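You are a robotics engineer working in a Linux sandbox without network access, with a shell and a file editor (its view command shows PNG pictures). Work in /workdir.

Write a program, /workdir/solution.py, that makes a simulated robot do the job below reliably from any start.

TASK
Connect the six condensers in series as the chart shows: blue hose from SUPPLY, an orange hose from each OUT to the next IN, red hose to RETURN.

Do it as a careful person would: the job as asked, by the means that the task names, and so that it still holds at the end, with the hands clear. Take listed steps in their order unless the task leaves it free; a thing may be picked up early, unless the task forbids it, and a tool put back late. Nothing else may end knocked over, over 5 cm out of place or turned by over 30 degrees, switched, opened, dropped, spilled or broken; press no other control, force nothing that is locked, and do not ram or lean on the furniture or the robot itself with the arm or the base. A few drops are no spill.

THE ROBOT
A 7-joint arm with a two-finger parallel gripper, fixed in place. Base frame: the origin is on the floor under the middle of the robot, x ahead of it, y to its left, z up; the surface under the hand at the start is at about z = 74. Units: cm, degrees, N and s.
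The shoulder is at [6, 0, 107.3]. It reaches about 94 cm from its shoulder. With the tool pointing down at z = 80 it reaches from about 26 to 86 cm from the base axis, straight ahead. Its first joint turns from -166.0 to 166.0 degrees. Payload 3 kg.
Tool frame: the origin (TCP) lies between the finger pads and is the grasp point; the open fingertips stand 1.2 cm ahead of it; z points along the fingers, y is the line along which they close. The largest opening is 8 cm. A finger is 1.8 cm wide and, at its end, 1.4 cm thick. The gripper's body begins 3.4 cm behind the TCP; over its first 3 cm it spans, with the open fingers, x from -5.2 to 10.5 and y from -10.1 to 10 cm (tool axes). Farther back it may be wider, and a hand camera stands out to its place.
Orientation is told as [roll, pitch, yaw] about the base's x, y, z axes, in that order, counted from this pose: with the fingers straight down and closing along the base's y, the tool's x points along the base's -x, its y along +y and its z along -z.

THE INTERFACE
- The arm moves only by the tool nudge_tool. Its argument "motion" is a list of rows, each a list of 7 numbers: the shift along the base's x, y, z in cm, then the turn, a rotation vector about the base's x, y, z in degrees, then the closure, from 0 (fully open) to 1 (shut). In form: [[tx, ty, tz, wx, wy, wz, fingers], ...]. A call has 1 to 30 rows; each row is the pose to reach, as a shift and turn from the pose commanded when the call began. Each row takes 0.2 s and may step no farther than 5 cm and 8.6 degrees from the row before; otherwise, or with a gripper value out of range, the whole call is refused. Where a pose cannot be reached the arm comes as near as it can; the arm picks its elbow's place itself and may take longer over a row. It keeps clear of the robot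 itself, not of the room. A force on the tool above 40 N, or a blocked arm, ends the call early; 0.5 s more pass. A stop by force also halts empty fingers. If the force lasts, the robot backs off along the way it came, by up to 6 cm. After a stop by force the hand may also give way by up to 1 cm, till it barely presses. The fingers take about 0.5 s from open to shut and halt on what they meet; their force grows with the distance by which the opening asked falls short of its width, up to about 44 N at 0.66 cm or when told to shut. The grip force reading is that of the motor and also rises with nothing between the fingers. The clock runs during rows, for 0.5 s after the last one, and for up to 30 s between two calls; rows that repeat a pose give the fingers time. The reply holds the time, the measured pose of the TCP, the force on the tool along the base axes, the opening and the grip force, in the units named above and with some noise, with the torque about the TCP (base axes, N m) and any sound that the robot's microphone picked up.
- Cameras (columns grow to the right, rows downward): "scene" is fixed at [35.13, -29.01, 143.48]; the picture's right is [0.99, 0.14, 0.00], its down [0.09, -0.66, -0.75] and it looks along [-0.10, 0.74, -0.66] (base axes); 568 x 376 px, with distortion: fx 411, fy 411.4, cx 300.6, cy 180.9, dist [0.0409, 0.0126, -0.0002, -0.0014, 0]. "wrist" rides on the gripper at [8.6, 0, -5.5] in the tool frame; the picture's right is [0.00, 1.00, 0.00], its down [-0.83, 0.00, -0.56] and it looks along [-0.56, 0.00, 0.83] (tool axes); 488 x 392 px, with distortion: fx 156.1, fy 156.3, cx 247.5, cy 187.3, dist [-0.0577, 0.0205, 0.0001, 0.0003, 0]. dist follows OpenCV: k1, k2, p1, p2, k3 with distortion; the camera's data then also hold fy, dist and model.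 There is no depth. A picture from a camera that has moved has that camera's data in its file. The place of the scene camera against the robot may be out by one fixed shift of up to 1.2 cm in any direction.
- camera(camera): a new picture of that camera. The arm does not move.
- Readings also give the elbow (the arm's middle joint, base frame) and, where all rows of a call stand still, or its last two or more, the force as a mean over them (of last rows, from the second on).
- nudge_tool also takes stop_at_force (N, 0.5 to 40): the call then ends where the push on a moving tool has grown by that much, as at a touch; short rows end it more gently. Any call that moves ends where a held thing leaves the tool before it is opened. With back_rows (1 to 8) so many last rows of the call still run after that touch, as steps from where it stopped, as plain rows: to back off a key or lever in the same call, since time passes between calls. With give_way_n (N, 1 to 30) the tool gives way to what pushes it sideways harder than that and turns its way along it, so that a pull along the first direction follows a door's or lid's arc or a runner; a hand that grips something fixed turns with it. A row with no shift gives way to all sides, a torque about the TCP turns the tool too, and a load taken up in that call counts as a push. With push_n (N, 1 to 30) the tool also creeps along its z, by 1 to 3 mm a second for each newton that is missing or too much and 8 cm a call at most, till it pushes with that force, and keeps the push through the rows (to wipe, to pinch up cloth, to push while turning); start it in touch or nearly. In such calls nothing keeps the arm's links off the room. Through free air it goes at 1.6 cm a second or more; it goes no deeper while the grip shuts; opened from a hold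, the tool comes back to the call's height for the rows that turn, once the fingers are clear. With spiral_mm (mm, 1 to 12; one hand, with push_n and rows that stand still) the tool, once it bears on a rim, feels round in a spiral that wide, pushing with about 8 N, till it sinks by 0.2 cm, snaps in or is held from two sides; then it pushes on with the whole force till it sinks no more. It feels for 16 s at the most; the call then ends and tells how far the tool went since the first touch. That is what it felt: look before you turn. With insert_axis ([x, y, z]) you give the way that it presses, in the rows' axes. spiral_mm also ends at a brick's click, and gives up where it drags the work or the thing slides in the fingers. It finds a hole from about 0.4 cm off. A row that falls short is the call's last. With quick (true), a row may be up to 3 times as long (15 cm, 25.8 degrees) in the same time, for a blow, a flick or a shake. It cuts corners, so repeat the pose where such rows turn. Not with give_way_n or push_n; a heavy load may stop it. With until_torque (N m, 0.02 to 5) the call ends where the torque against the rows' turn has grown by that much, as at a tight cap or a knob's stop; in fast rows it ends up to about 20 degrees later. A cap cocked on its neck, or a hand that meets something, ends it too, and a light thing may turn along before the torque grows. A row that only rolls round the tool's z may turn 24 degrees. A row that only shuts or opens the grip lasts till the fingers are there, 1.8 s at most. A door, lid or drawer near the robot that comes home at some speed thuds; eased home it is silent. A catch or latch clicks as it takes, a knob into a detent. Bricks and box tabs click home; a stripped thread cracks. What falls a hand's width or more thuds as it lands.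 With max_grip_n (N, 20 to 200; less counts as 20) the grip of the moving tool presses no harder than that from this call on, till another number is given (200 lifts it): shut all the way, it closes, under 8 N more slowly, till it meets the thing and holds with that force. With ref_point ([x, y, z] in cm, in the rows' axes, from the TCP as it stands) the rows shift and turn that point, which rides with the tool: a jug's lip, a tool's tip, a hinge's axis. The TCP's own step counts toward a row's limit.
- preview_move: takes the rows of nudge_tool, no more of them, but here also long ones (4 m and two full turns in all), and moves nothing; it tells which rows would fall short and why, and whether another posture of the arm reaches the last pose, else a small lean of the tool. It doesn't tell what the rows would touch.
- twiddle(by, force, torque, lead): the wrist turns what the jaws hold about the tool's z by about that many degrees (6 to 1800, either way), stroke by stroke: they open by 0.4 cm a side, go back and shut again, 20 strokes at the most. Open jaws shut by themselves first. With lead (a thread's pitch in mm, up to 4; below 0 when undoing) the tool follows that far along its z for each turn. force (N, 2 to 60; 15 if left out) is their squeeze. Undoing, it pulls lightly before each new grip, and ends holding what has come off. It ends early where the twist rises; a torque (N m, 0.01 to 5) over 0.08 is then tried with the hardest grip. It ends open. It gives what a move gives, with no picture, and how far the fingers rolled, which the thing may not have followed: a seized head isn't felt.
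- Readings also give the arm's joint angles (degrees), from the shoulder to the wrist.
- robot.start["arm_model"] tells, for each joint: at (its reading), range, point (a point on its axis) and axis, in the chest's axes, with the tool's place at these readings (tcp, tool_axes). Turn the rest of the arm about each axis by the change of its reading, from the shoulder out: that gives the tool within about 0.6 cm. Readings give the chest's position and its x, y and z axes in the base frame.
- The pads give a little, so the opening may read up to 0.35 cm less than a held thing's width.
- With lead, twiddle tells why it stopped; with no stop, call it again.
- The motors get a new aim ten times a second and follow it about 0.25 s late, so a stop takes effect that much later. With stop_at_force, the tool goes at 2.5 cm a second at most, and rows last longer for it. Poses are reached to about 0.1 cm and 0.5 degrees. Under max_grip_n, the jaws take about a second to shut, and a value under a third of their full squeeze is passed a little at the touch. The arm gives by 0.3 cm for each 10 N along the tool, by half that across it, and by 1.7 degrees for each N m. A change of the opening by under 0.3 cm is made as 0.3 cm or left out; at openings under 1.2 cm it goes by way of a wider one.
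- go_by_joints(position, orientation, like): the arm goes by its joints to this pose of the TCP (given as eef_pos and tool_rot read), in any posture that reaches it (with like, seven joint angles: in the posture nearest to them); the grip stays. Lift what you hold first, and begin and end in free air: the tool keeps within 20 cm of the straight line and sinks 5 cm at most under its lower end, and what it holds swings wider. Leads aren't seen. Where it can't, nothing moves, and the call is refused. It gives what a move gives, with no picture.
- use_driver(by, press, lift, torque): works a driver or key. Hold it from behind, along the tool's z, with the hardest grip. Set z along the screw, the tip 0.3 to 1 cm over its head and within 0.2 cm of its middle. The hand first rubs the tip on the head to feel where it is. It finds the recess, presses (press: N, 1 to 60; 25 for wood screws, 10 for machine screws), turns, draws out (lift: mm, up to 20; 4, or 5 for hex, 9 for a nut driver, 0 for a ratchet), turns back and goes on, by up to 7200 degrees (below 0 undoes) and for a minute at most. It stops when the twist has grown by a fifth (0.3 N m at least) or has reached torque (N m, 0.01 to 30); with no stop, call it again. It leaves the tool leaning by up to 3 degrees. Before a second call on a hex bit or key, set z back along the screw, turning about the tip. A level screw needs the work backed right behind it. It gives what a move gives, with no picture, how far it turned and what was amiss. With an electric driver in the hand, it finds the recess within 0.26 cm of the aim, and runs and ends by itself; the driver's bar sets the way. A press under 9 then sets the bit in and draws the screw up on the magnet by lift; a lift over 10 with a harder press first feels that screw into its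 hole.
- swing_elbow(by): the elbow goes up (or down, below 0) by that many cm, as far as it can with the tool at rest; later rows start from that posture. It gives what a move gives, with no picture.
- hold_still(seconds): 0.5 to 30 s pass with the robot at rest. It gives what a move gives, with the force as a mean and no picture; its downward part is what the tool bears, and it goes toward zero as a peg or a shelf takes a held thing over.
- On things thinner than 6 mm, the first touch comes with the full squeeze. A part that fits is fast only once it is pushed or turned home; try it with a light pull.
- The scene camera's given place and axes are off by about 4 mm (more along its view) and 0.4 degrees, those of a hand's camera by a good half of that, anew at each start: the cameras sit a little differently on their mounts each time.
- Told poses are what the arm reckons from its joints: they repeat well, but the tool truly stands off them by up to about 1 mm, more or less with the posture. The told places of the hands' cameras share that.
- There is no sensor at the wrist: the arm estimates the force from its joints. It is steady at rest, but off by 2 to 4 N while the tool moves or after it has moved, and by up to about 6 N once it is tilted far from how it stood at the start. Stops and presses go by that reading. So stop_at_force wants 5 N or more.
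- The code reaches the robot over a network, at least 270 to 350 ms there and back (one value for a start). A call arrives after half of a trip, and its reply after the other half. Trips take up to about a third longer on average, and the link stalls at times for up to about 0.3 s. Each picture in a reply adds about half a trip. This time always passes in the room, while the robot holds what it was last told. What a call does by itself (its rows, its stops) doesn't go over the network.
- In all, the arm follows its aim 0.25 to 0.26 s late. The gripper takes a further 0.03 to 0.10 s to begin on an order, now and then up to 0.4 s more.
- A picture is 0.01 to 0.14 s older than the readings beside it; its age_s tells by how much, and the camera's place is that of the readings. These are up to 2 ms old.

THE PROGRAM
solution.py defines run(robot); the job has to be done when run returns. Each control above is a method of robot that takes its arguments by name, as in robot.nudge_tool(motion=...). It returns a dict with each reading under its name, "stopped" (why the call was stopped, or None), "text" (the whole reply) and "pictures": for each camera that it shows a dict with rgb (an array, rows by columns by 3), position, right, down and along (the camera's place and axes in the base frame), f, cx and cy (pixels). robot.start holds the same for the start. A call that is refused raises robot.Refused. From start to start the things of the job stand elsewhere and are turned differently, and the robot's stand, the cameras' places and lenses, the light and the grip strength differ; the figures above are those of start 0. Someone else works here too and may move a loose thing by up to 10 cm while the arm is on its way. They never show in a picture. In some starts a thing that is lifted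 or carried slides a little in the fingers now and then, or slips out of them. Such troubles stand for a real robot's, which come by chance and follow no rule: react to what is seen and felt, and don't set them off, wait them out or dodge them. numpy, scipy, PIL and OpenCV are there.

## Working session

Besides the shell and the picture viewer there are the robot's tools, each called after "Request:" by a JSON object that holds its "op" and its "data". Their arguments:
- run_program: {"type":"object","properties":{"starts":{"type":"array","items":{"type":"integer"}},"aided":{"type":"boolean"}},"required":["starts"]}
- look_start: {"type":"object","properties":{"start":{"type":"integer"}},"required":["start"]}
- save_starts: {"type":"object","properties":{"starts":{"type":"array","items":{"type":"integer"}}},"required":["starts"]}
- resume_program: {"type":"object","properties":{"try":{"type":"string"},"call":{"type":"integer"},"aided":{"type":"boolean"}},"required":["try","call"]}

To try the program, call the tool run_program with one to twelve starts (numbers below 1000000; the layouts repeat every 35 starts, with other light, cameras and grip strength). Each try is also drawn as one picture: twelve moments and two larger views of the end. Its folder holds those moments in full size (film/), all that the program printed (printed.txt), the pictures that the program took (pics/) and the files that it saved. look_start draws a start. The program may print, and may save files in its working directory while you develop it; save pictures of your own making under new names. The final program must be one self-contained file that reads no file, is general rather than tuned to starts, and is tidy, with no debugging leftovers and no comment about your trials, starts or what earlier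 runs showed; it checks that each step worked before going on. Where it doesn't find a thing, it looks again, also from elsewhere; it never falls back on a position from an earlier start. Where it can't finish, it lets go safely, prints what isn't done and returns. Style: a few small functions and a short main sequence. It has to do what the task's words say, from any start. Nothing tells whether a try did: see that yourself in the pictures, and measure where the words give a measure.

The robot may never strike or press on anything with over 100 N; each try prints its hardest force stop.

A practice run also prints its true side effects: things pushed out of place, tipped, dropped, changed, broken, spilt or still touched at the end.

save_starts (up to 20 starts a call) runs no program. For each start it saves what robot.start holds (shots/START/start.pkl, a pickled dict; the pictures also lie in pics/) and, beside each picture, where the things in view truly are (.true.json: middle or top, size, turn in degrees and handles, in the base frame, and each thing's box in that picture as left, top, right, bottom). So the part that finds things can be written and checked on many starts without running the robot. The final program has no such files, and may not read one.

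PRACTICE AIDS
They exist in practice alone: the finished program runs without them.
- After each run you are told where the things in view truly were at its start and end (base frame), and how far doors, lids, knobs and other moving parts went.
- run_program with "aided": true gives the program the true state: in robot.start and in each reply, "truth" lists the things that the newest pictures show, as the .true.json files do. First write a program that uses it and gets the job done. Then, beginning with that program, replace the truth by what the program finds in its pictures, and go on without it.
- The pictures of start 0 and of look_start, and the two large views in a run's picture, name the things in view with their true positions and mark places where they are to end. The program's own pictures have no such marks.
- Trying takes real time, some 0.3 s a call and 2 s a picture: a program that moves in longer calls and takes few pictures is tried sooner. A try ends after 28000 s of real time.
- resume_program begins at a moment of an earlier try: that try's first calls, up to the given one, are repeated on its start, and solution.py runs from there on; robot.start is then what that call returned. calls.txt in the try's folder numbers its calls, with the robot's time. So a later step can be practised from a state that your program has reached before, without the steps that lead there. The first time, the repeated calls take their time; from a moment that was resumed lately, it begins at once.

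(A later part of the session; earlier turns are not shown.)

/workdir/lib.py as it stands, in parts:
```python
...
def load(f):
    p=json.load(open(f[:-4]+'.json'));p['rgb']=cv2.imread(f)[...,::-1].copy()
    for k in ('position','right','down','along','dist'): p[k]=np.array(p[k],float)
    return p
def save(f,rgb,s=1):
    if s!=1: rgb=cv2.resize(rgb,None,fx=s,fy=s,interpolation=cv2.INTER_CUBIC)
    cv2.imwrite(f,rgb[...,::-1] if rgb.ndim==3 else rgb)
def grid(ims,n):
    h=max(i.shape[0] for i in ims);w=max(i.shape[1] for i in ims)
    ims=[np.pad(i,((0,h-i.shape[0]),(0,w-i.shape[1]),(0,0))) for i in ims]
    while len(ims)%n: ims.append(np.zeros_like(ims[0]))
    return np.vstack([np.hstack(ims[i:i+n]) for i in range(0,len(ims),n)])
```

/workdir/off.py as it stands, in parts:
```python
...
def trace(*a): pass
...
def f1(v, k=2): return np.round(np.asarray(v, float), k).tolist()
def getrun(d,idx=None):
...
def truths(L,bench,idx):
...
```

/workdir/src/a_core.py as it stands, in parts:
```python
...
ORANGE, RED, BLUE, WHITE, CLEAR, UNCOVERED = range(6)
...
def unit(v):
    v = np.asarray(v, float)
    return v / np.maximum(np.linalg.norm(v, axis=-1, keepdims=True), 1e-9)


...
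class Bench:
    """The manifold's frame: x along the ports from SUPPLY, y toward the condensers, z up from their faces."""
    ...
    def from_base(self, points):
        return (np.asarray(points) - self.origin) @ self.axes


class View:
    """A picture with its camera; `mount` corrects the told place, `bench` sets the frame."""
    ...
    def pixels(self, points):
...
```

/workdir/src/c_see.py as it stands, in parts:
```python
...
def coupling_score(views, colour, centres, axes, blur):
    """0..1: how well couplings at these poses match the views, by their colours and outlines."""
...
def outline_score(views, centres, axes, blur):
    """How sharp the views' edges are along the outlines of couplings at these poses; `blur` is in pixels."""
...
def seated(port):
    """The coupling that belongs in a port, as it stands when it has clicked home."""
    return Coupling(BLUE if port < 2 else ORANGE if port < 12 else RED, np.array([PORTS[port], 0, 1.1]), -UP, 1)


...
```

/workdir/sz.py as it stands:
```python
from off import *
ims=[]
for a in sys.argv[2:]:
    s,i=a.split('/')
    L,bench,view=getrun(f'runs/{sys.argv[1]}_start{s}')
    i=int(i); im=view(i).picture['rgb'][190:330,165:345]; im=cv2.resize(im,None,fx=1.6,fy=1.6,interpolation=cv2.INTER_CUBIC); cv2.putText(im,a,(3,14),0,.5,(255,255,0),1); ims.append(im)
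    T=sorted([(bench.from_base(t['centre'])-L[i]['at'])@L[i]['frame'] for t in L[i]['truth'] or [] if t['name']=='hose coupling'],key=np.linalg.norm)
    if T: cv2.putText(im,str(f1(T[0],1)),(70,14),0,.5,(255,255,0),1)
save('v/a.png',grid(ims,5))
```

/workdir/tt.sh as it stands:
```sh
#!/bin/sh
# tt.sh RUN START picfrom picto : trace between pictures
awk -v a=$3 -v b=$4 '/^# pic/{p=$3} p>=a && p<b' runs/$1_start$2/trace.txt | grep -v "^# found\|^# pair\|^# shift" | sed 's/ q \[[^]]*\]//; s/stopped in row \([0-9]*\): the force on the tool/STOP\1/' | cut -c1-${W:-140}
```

View /workdir/v/a.png

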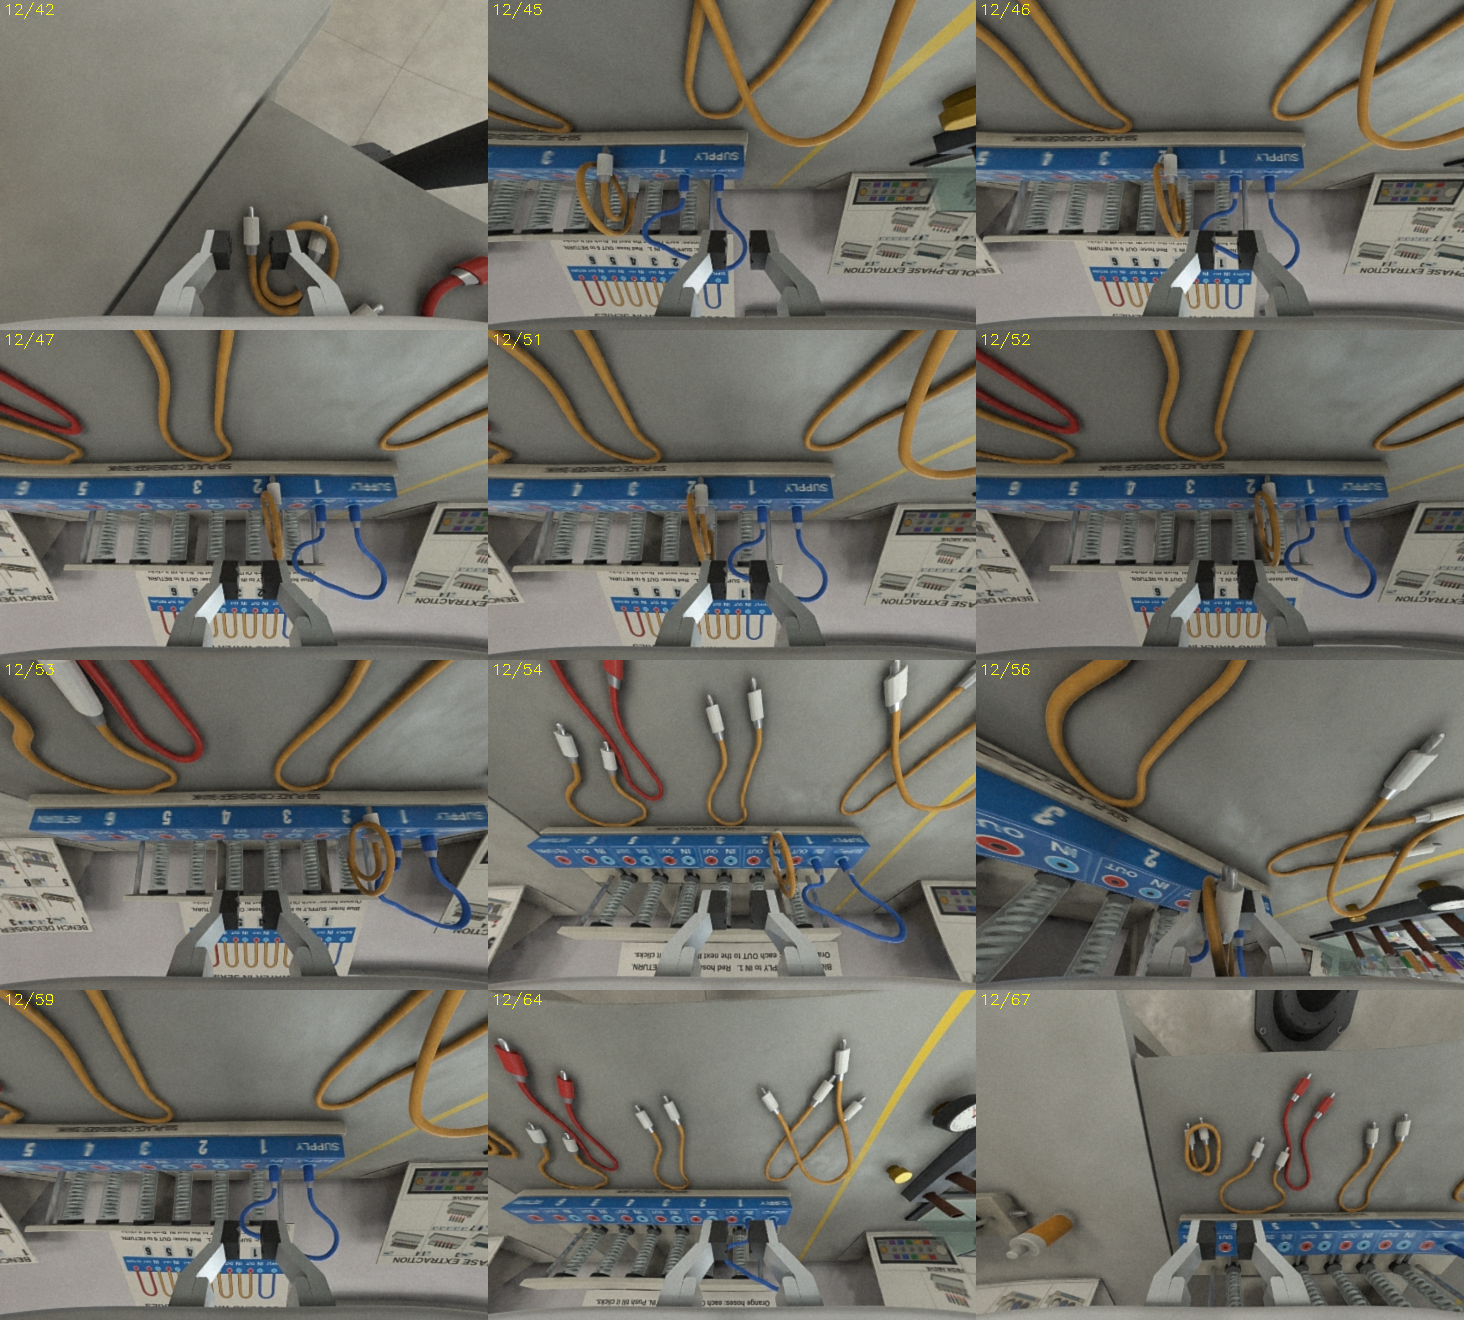

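```bash
cd /workdir && ls runs | sed 's/_start.*//' | uniq -c | tail -12; for r in 020 023; do echo RUN $r; python3 sm.py $r | sed 's/ J[-0-9]*>[-0-9]*/j/g' | grep "^==\|END" | cut -c1-170; done
```

```text
      1 014
      6 015
      6 016
     12 017
     12 018
      1 019
     12 020
      1 021
      1 022
     12 023
      6 024
     12 025
RUN 020
== 0
 L2@640 g36(0.86) D42 D48 D54 D72 D84 END@1900
== 1
 L0@124 D12 D18 g25(0.78)H p1.S c(1.6,-4.4,-3.0|0.73) c(1.6,-4.5,-2.9|0.73) c(1.6,-4.5,-2.9|0.72) unplug!POP!thud g49(0.78)H p0.S c(1.8,-4.4,-2.8|0.73) c(1.7,-4.4,-2.8|0.
== 4
 L0@83 D12 g19(0.78)H p0.S c(-3.6,-2.0,0.5|0.59) g27(0.71)!40N c(-3.6,-2.0,0.5|0.59) g33(0.7) c(-3.6,-1.8,0.6|0.57) g39(0.73) unplug!POP p0.S c(-4.1,-2.8,-0.7|0.61)!40N g
== 8
 L2@766 D37 g44(0.86)H p2. regrip regripS unplug!POP p2. regrip regrip D65 g72(0.85)H END@1904
== 9
 L2@499 D28 D34 D40 g47(0.85)H p3.S c(-3.7,-6.8,-2.9|0.66) c(-3.7,-6.8,-2.9|0.65) c(-3.7,-6.8,-2.9|0.65) unplug!POP p3.S c(-0.4,-5.5,-3.0|0.62) c(-0.3,-5.5,-3.0|0.61) c(-
== 10
 L2@1670 D75 D81 END@1954
== 11
 L6@1592 D88 g95(0.88)H p6.S END@2011
== 12
 L4@964 D52 g59(0.88)H g67(0.88)H p4..S unplug!POP p4...S c(-6.2,0.3,3.5|0.55) END@1905
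== 13
 L2@609 D35 g42(0.88)H p3.S unplug!POP p3.S unplug!POP g72(0.88)H p3.S unplug!POP p3.S END@1958
== 18
 L0@150 D12 g19(0.79)H p0.S unplug!POP p0....S unplug!POP fetch0 [] fetch5 [([-0.0, -4.0, 0.0], 0.8)] END@1947
== 20
 L0@121 g13(0.82)H p0.S c(-4.5,-1.4,-1.3|0.62) c(-4.5,-1.5,-1.3|0.61) c(-4.5,-1.4,-1.3|0.59) unplug!POP p0.S c(-4.2,-1.1,-2.1|0.6) c(-4.2,-1.0,-2.1|0.58) c(-4.1,-1.1,-2.1
== 22
 L2@662 g41(0.82) D47 g54(0.88)HH g63(0.71)HH p3. regrip fetch15 [([14.0, -1.0, 7.0], 0.98)] D79 g86(0.89)H p2. regrip END@1912
RUN 023
== 0jj
 L0@119 D12 g19(0.77)H p0.S c(5.7,-4.5,-2.9|0.81) g27(0.2) c(5.7,-4.5,-3.0|0.65) g33(0.17) unplug!POP p0@@jjj.S unplug!POP D55 g62(0.76)H p0.S c(7.6,-4.8,-3.8|0.78) c(7.6
== 1jj
 L4@1092 g59(0.87)H p4.S c(3.8,-3.4,1.2|0.77) g67(0.52) c(3.8,-3.4,1.2|0.76) g73(0.55)j c(3.8,-3.4,1.2|0.77) g79(0.53) unplug!40Nj c(3.4,-3.3,1.2|0.75) g85(0.52) unplug!4
== 4jjj
 L4@1138!POPj D60 V67:???? lost[2, 3] g74(0.86)H p3j. regrip!40N!40Nj g85(0.86)H p3j. regrip regripj fetch0 [] g101(0.86)H p2j END@2232
== 8jj
 L8@2124j END@2207
== 9jj
 L2@554 D35 D41 g48(0.88)H p3@@@@. regripS c(1.1,-5.4,0.5|0.75) g56(0.71)H.....!slip unplugj!POP g71(0.87)H p2j.. regripS unplug!POP D89jjjjjjjj g96(0.87)H p3 END@2228
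== 10jj
 L2@1118jj g50(0.83)HHjjj D58jjjjj g65(0.88)H p3@@@@. regripS c(0.9,-4.4,-1.8|0.8)j c(0.9,-4.3,-1.8|0.78) c(0.9,-4.4,-1.8|0.77) unplug!POP D88 END@2202
== 11jj
 L2@494j D29 D35 g42(0.88)H p3@@@@.S c(2.7,-4.0,0.6|0.83) g50(0.7)H!POP..........j V60:??# lost[3] g67(0.87)H p3.................... END@2226
== 12jjj
 L6@1979 g114(0.87)H p7jjjjj.S END@2257
== 13jj
 L4@1856 g80(0.86)H p4... regrip END@2275
== 18jj
 L6@1794 g90(0.32) g97(0.86)H p7j.S c(-4.0,-4.3,-1.6|0.84)j END@2205
== 20jj
 L2@680 D42 g49(0.87)HH D57 D63 g70(0.87)HHj g79(0.87)HH D87 g94(0.84)HH D102 g109(0.85)HH END@2204
== 22jj
 L4@2028j g114(0.87)HH END@2210
```

```bash
cd /workdir && cat t26.py off.py f3.py; cat fake.py | head -60
```

```text
from off import *
import re
for s in map(int,sys.argv[2:]):
    d=f'runs/{sys.argv[1]}_start{s}'
    L,bench,view=getrun(d)
    port=None; sets=[]; last=None
    for l in open(d+'/trace.txt'):
        m=re.match(r'# EV p(\d+)',l)
        if m: port=int(m[1])
        if l.startswith('# pic'): last=int(l.split()[2])
        if l.startswith('# shift') and port is not None and abs(L[last]['at'][1]+10.5)<.4 and abs(L[last]['at'][2]-13)<.4 and abs(L[last-5]['at'][2]-7.5)>.4: sets.append((last-4,port))
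    for lo,port in sets:
        views=[view(k) for k in range(lo,lo+5)]; u=PORTS[port]
        posts=[seated(k) for k in list(range(port&~1))+[port]]
        T=[t for t in truths(L,bench,range(lo,lo+5)) if abs(t[1][0]-u)<12 and t[1][2]>-3.8 and min(np.linalg.norm(t[1]-p.centre) for p in posts)>.8]
        out=[]
        for plain in (True,False):
            t=time.time()
            E=[e for e in find_couplings(views,seated(port).colour,[u-12,-12,-4.7],[u+13,6,7],posts,directions(120)[::-1][:40],plain) if e.axis[2]<-.55 and -3.7<e.centre[2]<4 and e.score>.5 and min(np.linalg.norm(e.centre-p.centre) for p in posts)>1.3]
            out.append(([(f1(min([np.linalg.norm(e.centre-t_[1]) for t_ in T]+[9]),1),f1(e.score)) for e in E[:3]],round(time.time()-t)))
        print(s,lo,port,[f1(t[1]-[u,0,0],1) for t in T],out,flush=True)
import sys,pickle,glob,os,time
from lib import load,save,grid
for f in sorted(glob.glob('src/[a-y]_*.py')): exec(open(f).read())
def trace(*a): pass
def keep(*a): pass
def note(*a): pass
def f1(v, k=2): return np.round(np.asarray(v, float), k).tolist()
def getrun(d,idx=None):
    L=pickle.load(open(d+'/log.pkl','rb'))
    fs=sorted(glob.glob(d+'/pics/*wrist.png'),key=lambda f:int(os.path.basename(f).split('_')[0]))
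    fs=fs[-len(L):] if len(fs)>len(L) else fs
    bench=Bench(L[-1]['origin'],L[-1]['yaw']); mount=L[-1]['mount']
    def view(i):
        b0=Bench(L[i]['origin'],L[i]['yaw'])
        v=View(load(fs[i]),bench,mount)
        v.hide_hand(bench.from_base(b0.to_base(L[i]['at'])),bench.axes.T@b0.axes@L[i]['frame'],L[i]['gap']) if hasattr(v,'hide_hand') else None
        return v
    return L,bench,view
def truths(L,bench,idx):
    out=[]
    for i in idx:
        col=None
        for t in L[i]['truth'] or []:
            if t['name']!='hose coupling': col=t['name'].split()[0]; continue
            c=bench.from_base(t['centre']); h=np.radians(t['yaw']-90); ti=np.radians(t['tilt'])
            d=np.array([np.cos(h)*np.sin(ti),np.sin(h)*np.sin(ti),np.cos(ti)])@bench.axes
            out=[o for o in out if np.linalg.norm(o[1]-c)>.5]+[(col,c,d)]
    return out
from fake import *
r,j=mk('runs/018_start9',7,16); r.snap=True; attempt('start',lambda:j.start_hose(0))
r.range=(16,23); j.plugged={0}; attempt('finish',lambda:j.finish_hose(1)); j.plugged={0}
attempt('unplug',lambda:j.unplug(0,np.zeros((0,5))));j.plugged={0,1,2};j.arm.pops=3;attempt('check',j.check)
r,j=mk('runs/024_start22',7,16); r.width=1.6; j.plugged={0,1}
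hoses,views=survey(j.arm,{ORANGE,RED}); h=min([h for h in hoses if coiled(h)],key=lambda h:h.ends[0].centre[1])
attempt('pick',lambda:pick_up(j.arm,h,min(h.ends,key=lambda e:is_left(h,e)),hoses,views))
attempt('drag',lambda:drag(j.arm,h,hoses,[],2))
r,j=mk('runs/024_start22',0,7)
from off import getrun
L,bench,view=getrun('runs/024_start22')
t=time.time(); vs=[View(view(k).picture) for k in range(7)]; print(calibrate(vs,find_manifold([v.picture for v in vs[:3]]))[0].origin, bench.origin, time.time()-t)
import sys,pickle,glob,os,time,re,traceback
import numpy as np
from lib import load
src=''.join(open(f).read() for f in sorted(glob.glob('src/[a-y]_*.py')))
exec(compile(src,'sol','exec'))
def trace(*a): pass
def keep(*a): pass
QUIET=('found','pair','short')
def note(*a):
    if a[0] not in QUIET: print('#',*a)
def f1(v, k=2): return np.round(np.asarray(v, float), k).tolist()
def hardness(h): return 0
class Fake:
    class Refused(Exception): pass
    def __init__(s,d,lo,hi):
        L=pickle.load(open(d+'/log.pkl','rb'))
        fs=sorted(glob.glob(d+'/pics/*wrist.png'),key=lambda f:int(os.path.basename(f).split('_')[0]))
        s.fs=fs[-len(L):]; s.L=L; s.range=(lo,hi)
        s.bench=Bench(L[-1]['origin'],L[-1]['yaw']); s.mount=L[-1]['mount']
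        s.p=s.bench.to_base([24,-14,16.]); s.R=s.bench.axes@hand_frame(0); s.gap=1.3; s.t=0; s.width=1.15; s.snap=False
        s.S=pickle.load(open('shots/0/start.pkl','rb')); s.J=Joints(s.S); s.sw=-20
        s.start=dict(s.S,**s.rep())
    def rep(s,**k):
        return dict(eef_pos=s.p.copy(),tool_rot=Rotation.from_matrix(s.R@TOOL_DOWN).as_euler('xyz',degrees=True),finger_gap=s.gap,stopped=None,text='',time_s=s.t,**{'joint angles':s.J.solve(s.p,s.R,s.sw).tolist()},**k)
    def nudge_tool(s,motion,**k):
        m=np.array(motion); assert 1<=len(m)<=30,len(m)
        d=np.diff(np.vstack([np.zeros(7),m]),axis=0)
        assert np.linalg.norm(d[:,:3],axis=1).max()<=5 and np.isfinite(m).all()
        s.p=s.p+m[-1,:3]; s.R=Rotation.from_rotvec(m[-1,3:6],degrees=True).as_matrix()@s.R
        s.gap=8*(1-m[-1,6]) or s.width; s.t+=.2*len(m)+.5
        z=s.bench.from_base(s.p)[2]
        return s.rep(**({'heard':'snap'} if s.snap and z<1.9 and m[-1,2]<-.4 else {}))
    def preview_move(s,motion): return {'text':''}
    def go_by_joints(s,**k):
        s.sw=s.J.pose(k['like'])[2]; return s.rep()
    def camera(s,camera):
        at=s.bench.from_base(s.p)
        i=min(range(*s.range),key=lambda i:np.linalg.norm(s.L[i]['at']-at)+3*np.linalg.norm(s.L[i]['frame']-s.bench.axes.T@s.R))
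        return {'pictures':{'wrist':load(s.fs[i])}}
def mk(d,lo,hi):
    r=Fake(d,lo,hi); arm=Arm(r); arm.bench=r.bench; arm.mount=r.mount; return r,Job(arm)
def attempt(name,f):
    t=time.time(); print('=====',name)
    try: print('->',f())
    except Exception: traceback.print_exc()
    print('%.0f s'%(time.time()-t))
if __name__=='__main__':
    r,j=mk('runs/017_start3',7,16); r.snap=True
    attempt('start',lambda:j.start_hose(0))
    r.range=(14,26); j.plugged={0}
    attempt('finish',lambda:j.finish_hose(1))
    attempt('unplug',lambda:j.unplug(0))
    attempt('check',j.check)
    r.range=(7,13); attempt('fetch',lambda:j.fetch(BLUE,0,5))
    r,j=mk('runs/017_start9',7,13); attempt('drag',lambda:j.start_hose(0)); attempt('drag',lambda:j.start_hose(2))
    r,j=mk('runs/017_start12',39,45); j.plugged={0,1}; attempt('fetch',lambda:j.fetch(ORANGE,0,5))
```

```bash
cd /workdir && W=170 ./tt.sh 025 11 65 68 | grep -v "g 1.3[0-9]* 0" | head -40; W=170 ./tt.sh 025 11 73 76 | grep -v "g 1.3[0-9]* 0" | head -32; python3 sz.py 025 11/66 11/67 11/73 11/74 11/75 11/81 11/82 10/66 10/96 20/31 20/67
```

```text
# pic 65 wall 1471
# candidate [-0.4, -4.5, -2.6] [0.3, -0.3, -0.9] 0.91 -1.2 True
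# grasp (0.12, [18.32, -5.11, -1.69], [0.01, 0.4, -0.91], [-0.08, 0.93, -0.35], 2.6, True)
t 658.0 [22.76, -13.0, 12.96] e 0.05 0.1 F [0, 3, 3] g 2.66 0  
t 659.4 [18.83, -13.04, 12.0] e 0.05 0.4 F [2, 1, 3] g 2.66 0  
# EV J-63>-59
t 661.0 [18.87, -12.95, 12.0] e 0.05 0.4 F [-1, 3, -1] g 2.66 0  
t 662.8 [18.85, -11.69, 0.69] e 0.07 0.3 F [0, 2, 2] g 2.66 0  
t 665.5 [18.51, -7.93, -0.63] e 0.04 0.3 F [0, 2, 1] g 2.66 0  
# pic 66 wall 1495
# close [18.31, -4.51, -2.6] [0.29, -0.33, -0.9] -> [18.29, -4.51, -2.6] [0.29, -0.33, -0.9] [18.31, -4.6, -2.64] 0.85
t 667.8 [18.48, -6.87, -1.07] e 0.08 0.3 F [0, 2, 2] g 2.66 0  
t 669.3 [18.29, -5.65, -1.46] e 0.07 0.0 F [0, 3, 3] g 2.66 0  
t 672.2 [18.29, -4.97, -1.71] e 0.36 0.0 F [0, 3, 2] g 2.66 1  STOP11 changed by as much as was asked; the commanded pose now lies on the row's line, as far along as the 
# touch 0.14
t 673.5 [18.34, -5.06, -1.71] e 0.06 0.0 F [0, 2, 1] g 2.66 0  
t 675.3 [18.32, -5.06, -1.72] e 0.02 0.1 F [0, 2, 1] g 1.22 16  
t 676.3 [18.3, -5.07, -1.73] e 0.02 0.1 F [0, 2, 1] g 1.18 44  
# held [-0.16, -0.0, 1.02] [0.71, -0.0, 0.71]
# pic 67 wall 1522
# in hand [-0.16, -0.0, 1.02] [0.71, -0.0, 0.71] -> [-0.73, 0.02, 0.49] 42.44 1.03
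# EV out1.9/42
t 678.4 [18.3, -5.07, -1.73] e 0.00 0.0 F [0, 2, 1] g 2.59 0  
t 680.3 [18.25, -6.5, -0.2] e 0.08 0.3 F [-1, 2, 1] g 2.59 0  
t 681.7 [18.0, -5.34, -0.57] e 0.10 0.1 F [0, 2, 1] g 2.59 0  
t 684.0 [18.01, -4.95, -0.76] e 0.66 0.0 F [0, -1, 2] g 2.59 0  STOP7 changed by as much as was asked; the commanded pose now lies on the row's line, as far along as the 
# touch -0.16
t 685.2 [18.07, -5.03, -0.75] e 0.06 0.1 F [0, 2, 3] g 2.59 0  
t 687.2 [17.99, -5.14, -0.57] e 0.22 0.5 F [0, 1, 4] g 0.0 19  
t 689.7 [17.96, -5.17, -0.45] e 0.13 0.2 F [1, 4, 2] g 2.59 0  
t 691.9 [18.68, -12.54, 2.04] e 0.32 0.1 F [0, 5, 1] g 2.59 0  
t 693.3 [18.64, -13.04, 11.98] e 0.06 0.2 F [1, 2, 2] g 1.29 0  
t 695.2 [5.77, -12.9, 12.0] e 0.10 0.2 F [1, 2, 1] g 1.29 0  
t 696.6 [5.84, -10.58, 7.46] e 0.10 0.4 F [0, 2, 1] g 1.29 0  
t 697.9 [5.83, -10.48, 7.55] e 0.06 0.2 F [0, 3, 1] g 1.29 0  
# pic 73 wall 1606
# close [18.82, -4.53, -2.67] [0.35, -0.34, -0.87] -> [18.82, -4.52, -2.66] [0.34, -0.36, -0.87] [18.87, -4.7, -2.61] 0.88
t 723.9 [19.0, -6.78, -1.08] e 0.09 0.6 F [1, 2, 2] g 2.7 0  
t 725.3 [18.85, -5.6, -1.4] e 0.09 0.1 F [0, 2, 1] g 2.7 0  
t 728.4 [18.85, -5.03, -1.68] e 0.47 0.1 F [1, 1, 4] g 2.7 0  STOP11 changed by as much as was asked; the commanded pose now lies on the row's line, as far along as the t
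# touch 0.03
t 729.6 [18.81, -5.09, -1.68] e 0.07 0.0 F [-1, 3, 2] g 2.7 0  
t 731.5 [18.78, -5.1, -1.69] e 0.03 0.1 F [-1, 3, 2] g 1.18 17  
t 732.5 [18.8, -5.1, -1.7] e 0.02 0.5 F [-1, 2, 2] g 1.15 44  
# held [-0.18, -0.0, 1.1] [0.71, -0.0, 0.7]
# pic 74 wall 1636
# in hand [-0.18, -0.0, 1.1] [0.71, -0.0, 0.7] -> [-0.72, 0.0, 0.5] 28.77 1.03
# EV out2.1/28
t 734.6 [18.78, -5.1, -1.7] e 0.02 0.1 F [0, 2, 3] g 2.74 0  
t 736.4 [18.76, -6.42, -0.19] e 0.12 0.2 F [1, 2, 2] g 2.74 0  
t 737.9 [18.5, -5.23, -0.65] e 0.07 0.0 F [1, 2, 2] g 2.74 0  
t 739.8 [18.47, -4.96, -0.71] e 0.78 0.1 F [1, 1, 3] g 2.74 0  STOP6 changed by as much as was asked; the commanded pose now lies on the row's line, as far along as the t
# touch -0.28
t 741.1 [18.53, -5.07, -0.69] e 0.05 0.2 F [1, 2, 2] g 2.74 0  
t 742.9 [18.52, -5.06, -0.7] e 0.01 0.1 F [1, 2, 2] g 1.18 17  
t 744.4 [18.52, -5.06, -0.7] e 0.00 0.0 F [1, 2, 2] g 1.15 45  
# held [-0.43, -0.0, 1.36] [0.71, -0.0, 0.7]
# pic 75 wall 1670
# in hand [-0.43, -0.0, 1.36] [0.71, -0.0, 0.7] -> [-0.52, -0.23, 1.4] 47.68 1.03
# EV out2.6/47
t 746.1 [18.62, -5.55, -0.37] e 0.04 0.0 F [0, 3, 0] g 1.15 44  
t 747.5 [18.64, -5.55, -0.4] e 0.03 0.0 F [0, 3, 0] g 2.74 0  
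t 749.6 [19.27, -12.9, 2.74] e 0.07 0.1 F [0, 2, 2] g 2.74 0  
# EV J-63>-60
```

View /workdir/v/a.png

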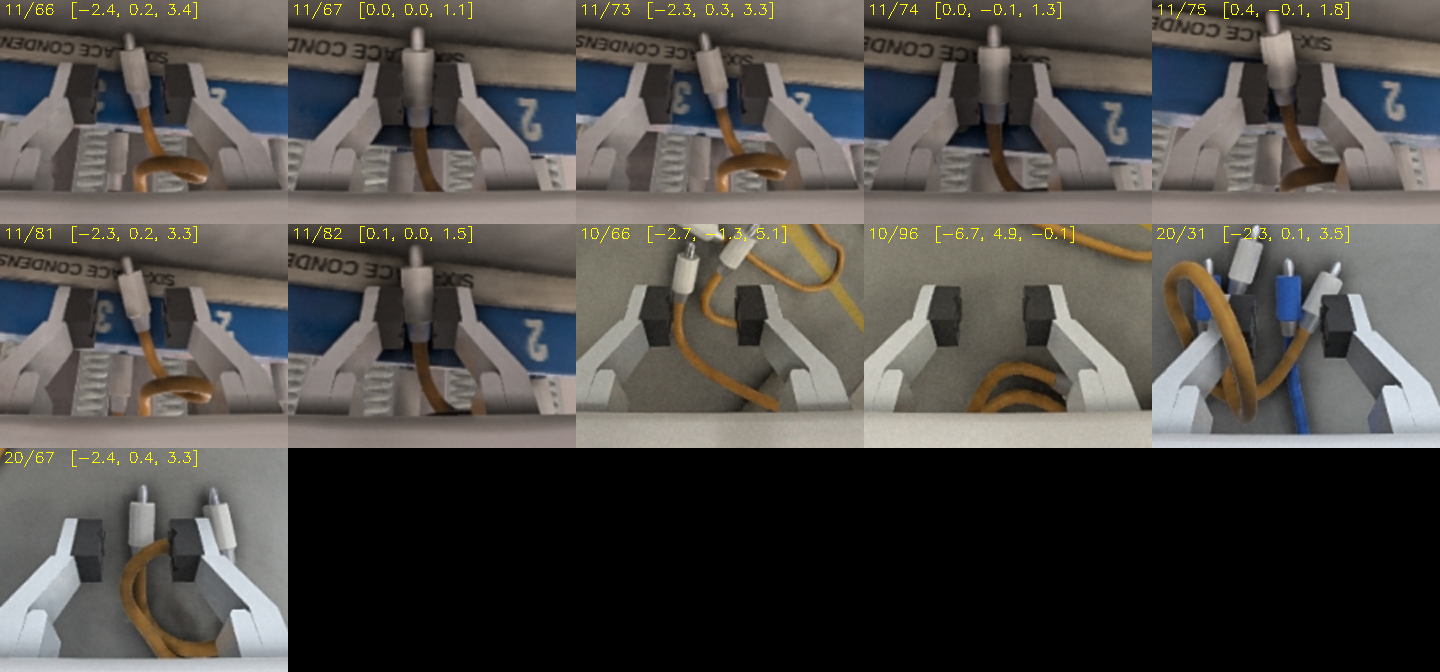

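```bash
cd /workdir && cat > t28.py <<'E'
from off import *
import re
for d in sorted(glob.glob('runs/025_start*'))+sorted(glob.glob('runs/023_start*')):
    L=pickle.load(open(d+'/log.pkl','rb')); last=None; prev=''
    for l in open(d+'/trace.txt'):
        if l.startswith('# pic'): last=int(l.split()[2])
        m=re.match(r'# in hand (\[.*?\]) (\[.*?\]) -> (\[.*?\]) (\S+) (\S+)',l)
        if m and m[5]=='1.03':
            e=L[last]; b=Bench(e['origin'],e['yaw'])
            T=sorted([(b.from_base(t['centre'])-e['at'])@e['frame'] for t in e['truth'] or [] if t['name']=='hose coupling'],key=np.linalg.norm)
            if not T or e['at'][1]<-9: continue
            c0,a0,c1=map(np.array,map(eval,m.groups()[:3])); t=T[0]-.1*a0
            print(d[5:],last,f1(e['at'][1:],1),'prior err along %.2f post %.2f'%((c0-t)@a0,(c1-t)@a0),'pitch',m[4])
E
python3 t28.py
```

```text
025_start0 28 [-5.1, -2.0] prior err along -0.03 post -0.09 pitch 43.63
025_start0 45 [-5.0, -1.3] prior err along 0.67 post -0.10 pitch 50.59
025_start0 46 [-4.9, -0.3] prior err along 0.23 post -0.10 pitch 51.66
025_start0 110 [-5.0, -1.2] prior err along -0.19 post -0.05 pitch 41.64
025_start1 28 [-5.2, -1.6] prior err along -0.11 post -0.15 pitch 47.67
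025_start10 40 [-5.0, -2.0] prior err along -0.16 post -0.15 pitch 49.75
025_start10 58 [-4.9, -0.9] prior err along -0.13 post -0.14 pitch 31.66
025_start10 82 [-5.1, -0.8] prior err along -0.17 post -0.12 pitch 43.91
025_start11 22 [-5.1, -0.8] prior err along 0.21 post 0.66 pitch 46.82
025_start11 67 [-5.1, -1.7] prior err along -0.12 post -0.90 pitch 42.44
025_start11 74 [-5.1, -1.7] prior err along -0.16 post -0.97 pitch 28.77
025_start11 75 [-5.1, -0.7] prior err along -0.78 post -0.82 pitch 47.68
025_start11 82 [-5.1, -1.5] prior err along -0.34 post -1.00 pitch 47.47
025_start12 28 [-4.8, -1.9] prior err along -0.11 post -0.05 pitch 46.71
025_start12 78 [-4.8, -1.6] prior err along -0.15 post -0.10 pitch 44.89
025_start12 95 [-5.0, -2.1] prior err along 0.10 post -0.02 pitch 50.49
025_start13 28 [-5.1, -1.7] prior err along -0.08 post -0.02 pitch 48.38
025_start20 53 [-4.9, -2.0] prior err along -0.01 post -0.01 pitch 44.93
025_start20 119 [-5.0, -1.9] prior err along -0.13 post -0.01 pitch 46.36
025_start22 28 [-5.0, -0.8] prior err along -0.03 post -0.07 pitch 42.93
025_start22 94 [-5.3, -1.1] prior err along 0.05 post -0.02 pitch 36.6
025_start4 28 [-5.0, -0.8] prior err along -0.10 post -0.08 pitch 43.3
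025_start4 52 [-4.8, -1.6] prior err along 0.21 post -0.05 pitch 54.98
025_start4 53 [-4.7, -1.2] prior err along 0.47 post -0.10 pitch 55.36
025_start4 104 [-5.0, -2.0] prior err along -0.11 post -0.08 pitch 45.69
025_start55 34 [-4.9, -2.0] prior err along 0.03 post -0.02 pitch 45.88
025_start55 89 [-5.2, -1.9] prior err along -0.05 post -0.06 pitch 44.72
025_start55 106 [-5.0, -1.1] prior err along -0.00 post -0.02 pitch 42.36
025_start57 29 [-5.2, -0.8] prior err along 0.09 post 0.03 pitch 46.66
025_start57 46 [-4.9, -1.9] prior err along 0.05 post 0.04 pitch 42.43
023_start1 28 [-4.9, -2.0] prior err along -0.08 post -0.08 pitch 45.63
023_start1 51 [-5.1, -1.0] prior err along -0.18 post -0.08 pitch 44.75
023_start10 40 [-5.6, -2.0] prior err along 0.05 post -0.14 pitch 48.43
023_start11 22 [-5.0, -0.8] prior err along -0.09 post -0.19 pitch 49.6
023_start12 54 [-4.8, -1.8] prior err along -0.16 post -0.09 pitch 42.67
023_start12 106 [-4.7, -1.6] prior err along -0.13 post -0.08 pitch 43.35
023_start13 29 [-5.2, -1.8] prior err along -0.14 post -0.06 pitch 50.55
023_start18 34 [-5.0, -1.9] prior err along -0.10 post -0.07 pitch 44.56
023_start18 80 [-4.9, -1.8] prior err along -0.09 post -0.04 pitch 49.13
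023_start20 28 [-4.8, -1.6] prior err along -0.46 post -0.11 pitch 45.88
023_start22 28 [-5.0, -0.7] prior err along -0.17 post -0.06 pitch 42.16
023_start22 106 [-5.1, -1.7] prior err along 0.01 post -0.07 pitch 41.55
023_start4 28 [-5.0, -0.8] prior err along -0.08 post -0.13 pitch 46.87
023_start4 52 [-4.7, -1.3] prior err along 0.19 post -0.12 pitch 55.78
023_start4 53 [-4.7, -0.8] prior err along 0.20 post -0.07 pitch 52.25
023_start8 50 [-4.9, -1.9] prior err along -0.08 post -0.12 pitch 46.68
023_start9 28 [-5.1, -0.9] prior err along -0.24 post -0.20 pitch 43.75
```

```bash
cd /workdir && cat > t29.py <<'E'
from off import *
L,bench,view=getrun('runs/025_start11')
fs=sorted(glob.glob('runs/025_start11/pics/*wrist.png'),key=lambda f:int(os.path.basename(f).split('_')[0]))[-len(L):]
ims=[]
for i,c0,col in ((67,[-.04,0,1.05],0),(74,[-.1,0,1.2],0),(82,[0,0,1.4],0),(22,[0,0,1.1],2)):
    v=View(load(fs[i]),bench,L[-1]['mount']); at,fr=L[i]['at'],L[i]['frame']
    ax=fr@unit([1,0,1]); s=np.arange(-1.2,1.01,.2); C=at+fr@c0+s[:,None]*ax; A=np.tile(ax,(len(s),1))
    print(i,'outline',f1(np.array([outline_score([v],C[k:k+1],A[k:k+1],1.0)[0] for k in range(len(s))])))
    print(i,'colour ',f1(coupling_score([v],col,C,A,.15)))
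    a=v.picture['rgb'][190:300,205:290]; w=(v.paint[190:300,205:290][...,[WHITE,col,col]]*255).astype(np.uint8)
    for im in (a,w): ims.append(cv2.resize(im,None,fx=2.2,fy=2.2,interpolation=cv2.INTER_CUBIC))
save('v/a.png',grid(ims,8))
E
python3 t29.py
```

```text
67 outline [0.63, 0.77, 0.81, 0.6, 0.44, 0.68, 0.67, 0.51, 0.49, 0.56, 0.59, 0.41]
67 colour  [0.18, 0.26, 0.3, 0.22, 0.21, 0.22, 0.19, 0.22, 0.16, 0.18, 0.18, 0.15]
74 outline [0.61, 0.78, 0.78, 0.49, 0.47, 0.52, 0.68, 0.44, 0.45, 0.45, 0.52, 0.43]
74 colour  [0.18, 0.27, 0.28, 0.17, 0.15, 0.17, 0.17, 0.15, 0.15, 0.15, 0.16, 0.16]
82 outline [0.61, 0.81, 0.72, 0.59, 0.48, 0.58, 0.74, 0.55, 0.46, 0.53, 0.6, 0.59]
82 colour  [0.16, 0.25, 0.21, 0.18, 0.22, 0.22, 0.24, 0.2, 0.15, 0.17, 0.18, 0.17]
22 outline [0.57, 0.59, 0.55, 0.63, 0.67, 0.64, 0.45, 0.64, 0.79, 0.7, 0.64, 0.61]
22 colour  [0.1, 0.09, 0.11, 0.11, 0.11, 0.1, 0.09, 0.17, 0.17, 0.16, 0.1, 0.1]
```

View /workdir/v/a.png

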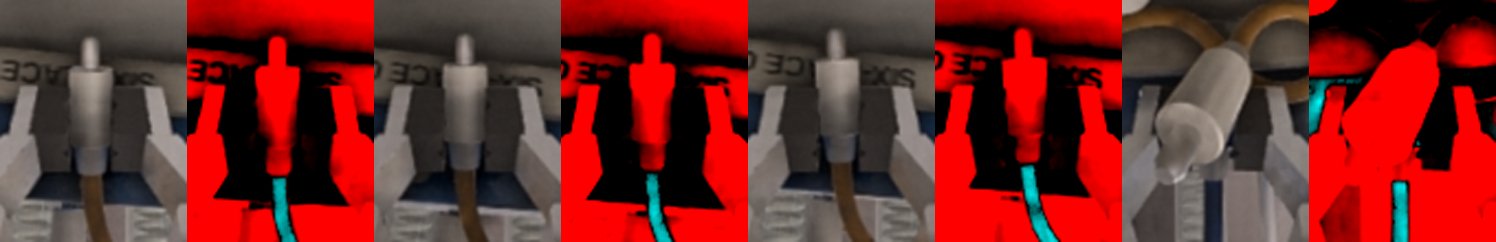

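```bash
cd /workdir && cat > t30.py <<'E'
from off import *
ims=[]
for s,i in ((11,67),(11,82),(11,66),(10,40),(12,78),(55,89)):
    L,bench,view=getrun('runs/025_start%d'%s)
    v=view(i); at,fr=L[i]['at'],L[i]['frame']
    T=min(truths(L,bench,[i]),key=lambda t:np.linalg.norm(t[1]-at)); ax=fr@unit([1,0,1]); c=T[1]-.1*ax
    im=cv2.resize(v.picture['rgb'][190:300,205:290],None,fx=3,fy=3,interpolation=cv2.INTER_CUBIC)
    for sft in (2.05,1.1,-1.1,-1.9):
        p=(v.pixels((c+sft*ax)[None])[0]-[205,190]+.5)*3; cv2.circle(im,tuple(p.astype(int)),2,(255,0,0),-1)
    for side in (-1,1):
        p=(v.pixels((at+fr@[.9,side*L[i]['gap']/2,1.2])[None])[0]-[205,190]+.5)*3; cv2.circle(im,tuple(p.astype(int)),2,(0,255,0),-1)
    print(s,i,f1((c-at)@fr),f1(L[-1]['mount']),v.picture['f'],v.picture['cx'],v.picture['cy'])
    ims.append(im)
save('v/a.png',grid(ims,6))
E
python3 t30.py; grep calib runs/025_start11/trace.txt
```

```text
11 67 [-0.04, 0.0, 1.06] [-0.04, 0.23, -0.11, -0.12, -0.27, -0.01] 156.1 247.5 187.3
11 82 [0.01, 0.03, 1.44] [-0.04, 0.23, -0.11, -0.12, -0.27, -0.01] 156.1 247.5 187.3
11 66 [-2.45, 0.19, 3.31] [-0.04, 0.23, -0.11, -0.12, -0.27, -0.01] 156.1 247.5 187.3
10 40 [0.17, 0.05, 1.06] [0.23, 0.21, -0.08, 0.25, -0.06, -0.21] 156.1 247.5 187.3
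12 78 [0.01, -0.03, 1.12] [-0.05, 0.28, 0.31, 0.12, 0.15, -0.14] 156.1 247.5 187.3
55 89 [-0.19, -0.02, 1.12] [-0.06, 0.0, -0.22, 0.14, -0.32, 0.25] 156.1 247.5 187.3
# calib 27 [30.051, 72.664, 78.88, -42.915, -0.036, 0.232, -0.114, -0.125, -0.268, -0.014] rms 0.153
```

View /workdir/v/a.png

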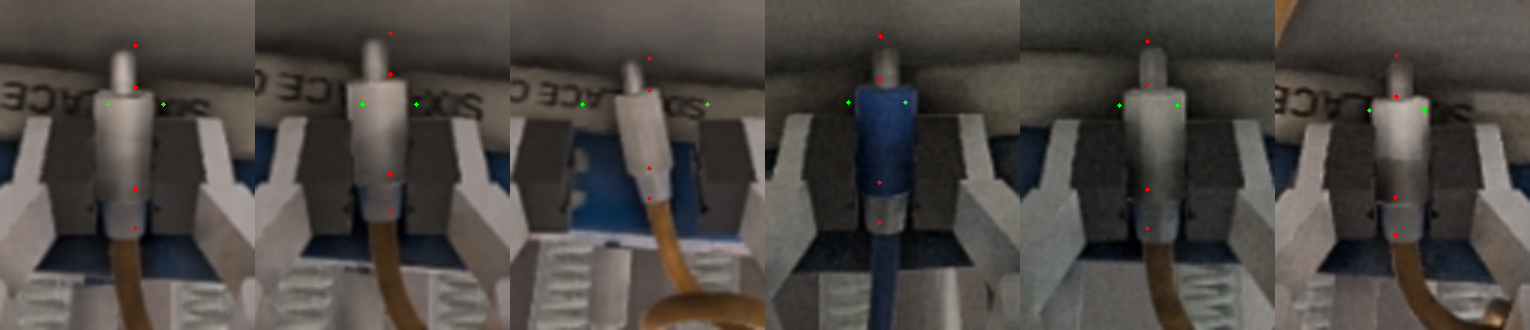

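```bash
cd /workdir && cat > t31.py <<'E'
from off import *
def mirror_column(views, pixel):
    column, row = pixel.astype(int)
    edges = np.min([abs(np.diff(view.log[row:row + 30, column - 50:column + 51, 1])) for view in views], 0)
    return column - 49.5 + sum(np.convolve(line, line) for line in edges).argmax() / 2
for d in sorted(glob.glob('runs/025_start*'))+sorted(glob.glob('runs/020_start*')):
    L,bench,view=getrun(d)
    vs=[view(k) for k in range(7)]
    p=vs[-1].pixels((L[6]['at']+L[6]['frame']@[.9,0,.6])[None])[0]
    c=mirror_column(vs,p); c2=mirror_column([view(k) for k in range(7,13)],p)
    # bench error along u from the truth of seated couplings
    e=[t[1]-seated(k).centre for i in range(20,len(L)) for t in truths(L,bench,[i]) for k in (0,1) if np.linalg.norm(t[1]-seated(k).centre)<.6]
    print(d[5:],f1(p,1),c,c2,'err cm %.2f'%((p[0]-c)*9.8/156),'mount',f1(L[-1]['mount'][0]),'bench err',f1(np.median(e,0)) if e else None)
E
python3 t31.py
```

```text
025_start0 [255.6, 235.9] 247.0 247.0 err cm 0.54 mount 0.1 bench err [-0.2, 0.06, -0.23]
025_start1 [246.4, 237.1] 249.0 249.0 err cm -0.16 mount -0.1 bench err [-0.09, -0.15, -0.18]
025_start10 [247.2, 236.2] 244.0 244.0 err cm 0.20 mount 0.23 bench err [0.04, -0.12, -0.27]
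025_start11 [252.9, 234.6] 245.5 246.0 err cm 0.46 mount -0.04 bench err [-0.27, 0.04, -0.18]
025_start12 [250.4, 241.0] 250.0 250.0 err cm 0.03 mount -0.05 bench err [0.21, 0.13, -0.22]
025_start13 [254.5, 238.1] 246.5 246.5 err cm 0.50 mount 0.0 bench err [-0.15, 0.16, -0.18]
025_start20 [251.0, 239.7] 250.5 250.5 err cm 0.03 mount -0.08 bench err [-0.15, 0.01, -0.22]
025_start22 [255.3, 240.2] 245.0 245.0 err cm 0.65 mount 0.2 bench err [-0.09, 0.01, -0.21]
025_start4 [252.2, 239.7] 245.5 245.5 err cm 0.42 mount -0.03 bench err [-0.0, 0.08, -0.2]
025_start55 [251.3, 240.7] 247.0 247.0 err cm 0.27 mount -0.06 bench err [0.15, -0.02, -0.15]
025_start57 [247.6, 239.4] 247.0 247.0 err cm 0.03 mount 0.06 bench err [0.13, 0.07, -0.14]
025_start9 [254.6, 240.2] 250.0 250.0 err cm 0.29 mount -0.09 bench err [-0.18, 0.02, -0.24]
020_start0 [255.9, 235.9] 247.0 247.0 err cm 0.56 mount 0.05 bench err [-0.23, 0.03, -0.02]
020_start1 [246.6, 237.8] 249.0 249.0 err cm -0.15 mount -0.11 bench err [-0.11, -0.2, -0.12]
020_start10 [247.4, 237.1] 244.0 244.0 err cm 0.21 mount 0.16 bench err [0.02, -0.19, -0.29]
020_start11 [252.4, 235.4] 245.5 246.0 err cm 0.43 mount 0.07 bench err [-0.17, 0.06, -0.19]
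020_start12 [251.1, 241.3] 250.0 250.0 err cm 0.07 mount -0.05 bench err [0.15, 0.11, -0.23]
020_start13 [254.5, 236.8] 246.5 246.5 err cm 0.50 mount 0.07 bench err [-0.02, 0.16, -0.09]
020_start18 [253.8, 240.5] 251.5 251.5 err cm 0.14 mount -0.16 bench err [-0.09, 0.09, -0.13]
020_start20 [251.1, 239.9] 250.5 250.5 err cm 0.04 mount -0.14 bench err [-0.1, 0.1, -0.12]
020_start22 [255.1, 239.9] 245.0 245.0 err cm 0.64 mount 0.08 bench err [-0.19, -0.05, -0.06]
020_start4 [252.4, 238.7] 245.5 245.5 err cm 0.44 mount 0.1 bench err [0.1, 0.08, -0.04]
020_start8 [243.2, 236.5] 243.5 243.5 err cm -0.02 mount 0.29 bench err [0.16, -0.06, -0.13]
020_start9 [254.9, 240.6] 250.0 250.0 err cm 0.31 mount -0.12 bench err [-0.13, 0.03, -0.19]
```

```bash
cd /workdir && sed -i "s/p=vs\[-1\].pixels((L\[6\]\['at'\]+L\[6\]\['frame'\]@/p=view(9).pixels((L[9]['at']+L[9]['frame']@/" t31.py && python3 t31.py | head -12
```

```text
025_start0 [247.6, 233.9] 247.0 247.0 err cm 0.04 mount 0.1 bench err [-0.2, 0.06, -0.23]
025_start1 [249.8, 232.8] 249.0 249.0 err cm 0.05 mount -0.1 bench err [-0.09, -0.15, -0.18]
025_start10 [242.4, 230.6] 244.0 244.0 err cm -0.10 mount 0.23 bench err [0.04, -0.12, -0.27]
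025_start11 [250.6, 231.6] 245.5 246.0 err cm 0.32 mount -0.04 bench err [-0.27, 0.04, -0.18]
025_start12 [246.5, 233.7] 250.0 250.0 err cm -0.22 mount -0.05 bench err [0.21, 0.13, -0.22]
025_start13 [248.6, 236.2] 246.5 246.5 err cm 0.13 mount 0.0 bench err [-0.15, 0.16, -0.18]
025_start20 [251.1, 237.1] 250.5 250.5 err cm 0.04 mount -0.08 bench err [-0.15, 0.01, -0.22]
025_start22 [246.4, 233.3] 245.0 245.0 err cm 0.09 mount 0.2 bench err [-0.09, 0.01, -0.21]
025_start4 [245.1, 232.8] 245.5 245.5 err cm -0.02 mount -0.03 bench err [-0.0, 0.08, -0.2]
025_start55 [245.4, 233.5] 247.0 247.0 err cm -0.10 mount -0.06 bench err [0.15, -0.02, -0.15]
025_start57 [244.4, 236.5] 247.0 247.0 err cm -0.16 mount 0.06 bench err [0.13, 0.07, -0.14]
025_start9 [251.4, 235.2] 250.0 250.0 err cm 0.09 mount -0.09 bench err [-0.18, 0.02, -0.24]
```

```bash
cd /workdir && cat > t32.py <<'E'
from off import *
ims=[]
for d in sorted(glob.glob('runs/025_start*')):
    L,bench,view=getrun(d)
    vs=[view(k) for k in range(7)]
    p=view(9).pixels((L[9]['at']+L[9]['frame']@[.9,0,1.2])[None])[0]
    column,row=p.astype(int)
    m=np.median([v.log[row-15:row+25,column-50:column+51,1] for v in vs],0)
    g=np.median([np.diff(v.log[row-15:row+25,column-50:column+51,1],axis=0) for v in vs],0)
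    pr=-(g[:,28:38].mean(1)+g[:,63:73].mean(1)); k=pr.argmax(); f=(pr[k-1]-pr[k+1])/(2*(pr[k-1]-2*pr[k]+pr[k+1]))
    e=[t[1]-seated(k).centre for i in range(20,len(L)) for t in truths(L,bench,[i]) for k in (0,1) if np.linalg.norm(t[1]-seated(k).centre)<.6]
    print(d[5:],f1(p,1),'row off %.1f'%(row-15+k+f+.5-p[1]),f1(pr[k]),'bench err',f1(np.median(e,0)),f1(L[-1]['mount']))
E
python3 t32.py
```

```text
025_start0 [247.6, 226.2] row off 5.2 0.57 bench err [-0.2, 0.06, -0.23] [0.1, 0.18, 0.12, -0.04, -0.03, 0.05]
025_start1 [249.7, 225.2] row off 5.8 0.52 bench err [-0.09, -0.15, -0.18] [-0.1, 0.09, -0.12, 0.06, -0.01, -0.03]
025_start10 [242.7, 223.2] row off 5.1 0.74 bench err [0.04, -0.12, -0.27] [0.23, 0.21, -0.08, 0.25, -0.06, -0.21]
025_start11 [250.5, 224.2] row off 5.5 0.37 bench err [-0.27, 0.04, -0.18] [-0.04, 0.23, -0.11, -0.12, -0.27, -0.01]
025_start12 [246.5, 225.9] row off 3.9 0.66 bench err [0.21, 0.13, -0.22] [-0.05, 0.28, 0.31, 0.12, 0.15, -0.14]
025_start13 [248.5, 228.7] row off 3.2 0.56 bench err [-0.15, 0.16, -0.18] [0.0, 0.01, -0.14, 0.01, -0.08, -0.05]
025_start20 [251.0, 229.2] row off 4.9 0.49 bench err [-0.15, 0.01, -0.22] [-0.08, 0.01, 0.18, -0.05, 0.11, -0.27]
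025_start22 [246.4, 225.6] row off 4.9 1.41 bench err [-0.09, 0.01, -0.21] [0.2, 0.17, 0.07, 0.04, -0.01, -0.37]
025_start4 [245.2, 225.1] row off 5.1 0.76 bench err [-0.0, 0.08, -0.2] [-0.03, 0.22, 0.15, 0.23, -0.2, 0.03]
025_start55 [245.4, 226.1] row off 5.3 0.95 bench err [0.15, -0.02, -0.15] [-0.06, 0.0, -0.22, 0.14, -0.32, 0.25]
025_start57 [244.6, 228.8] row off 3.8 0.51 bench err [0.13, 0.07, -0.14] [0.06, -0.02, -0.02, 0.03, 0.22, -0.01]
025_start9 [251.2, 227.6] row off 3.8 0.44 bench err [-0.18, 0.02, -0.24] [-0.09, 0.01, -0.17, -0.01, -0.06, -0.26]
```

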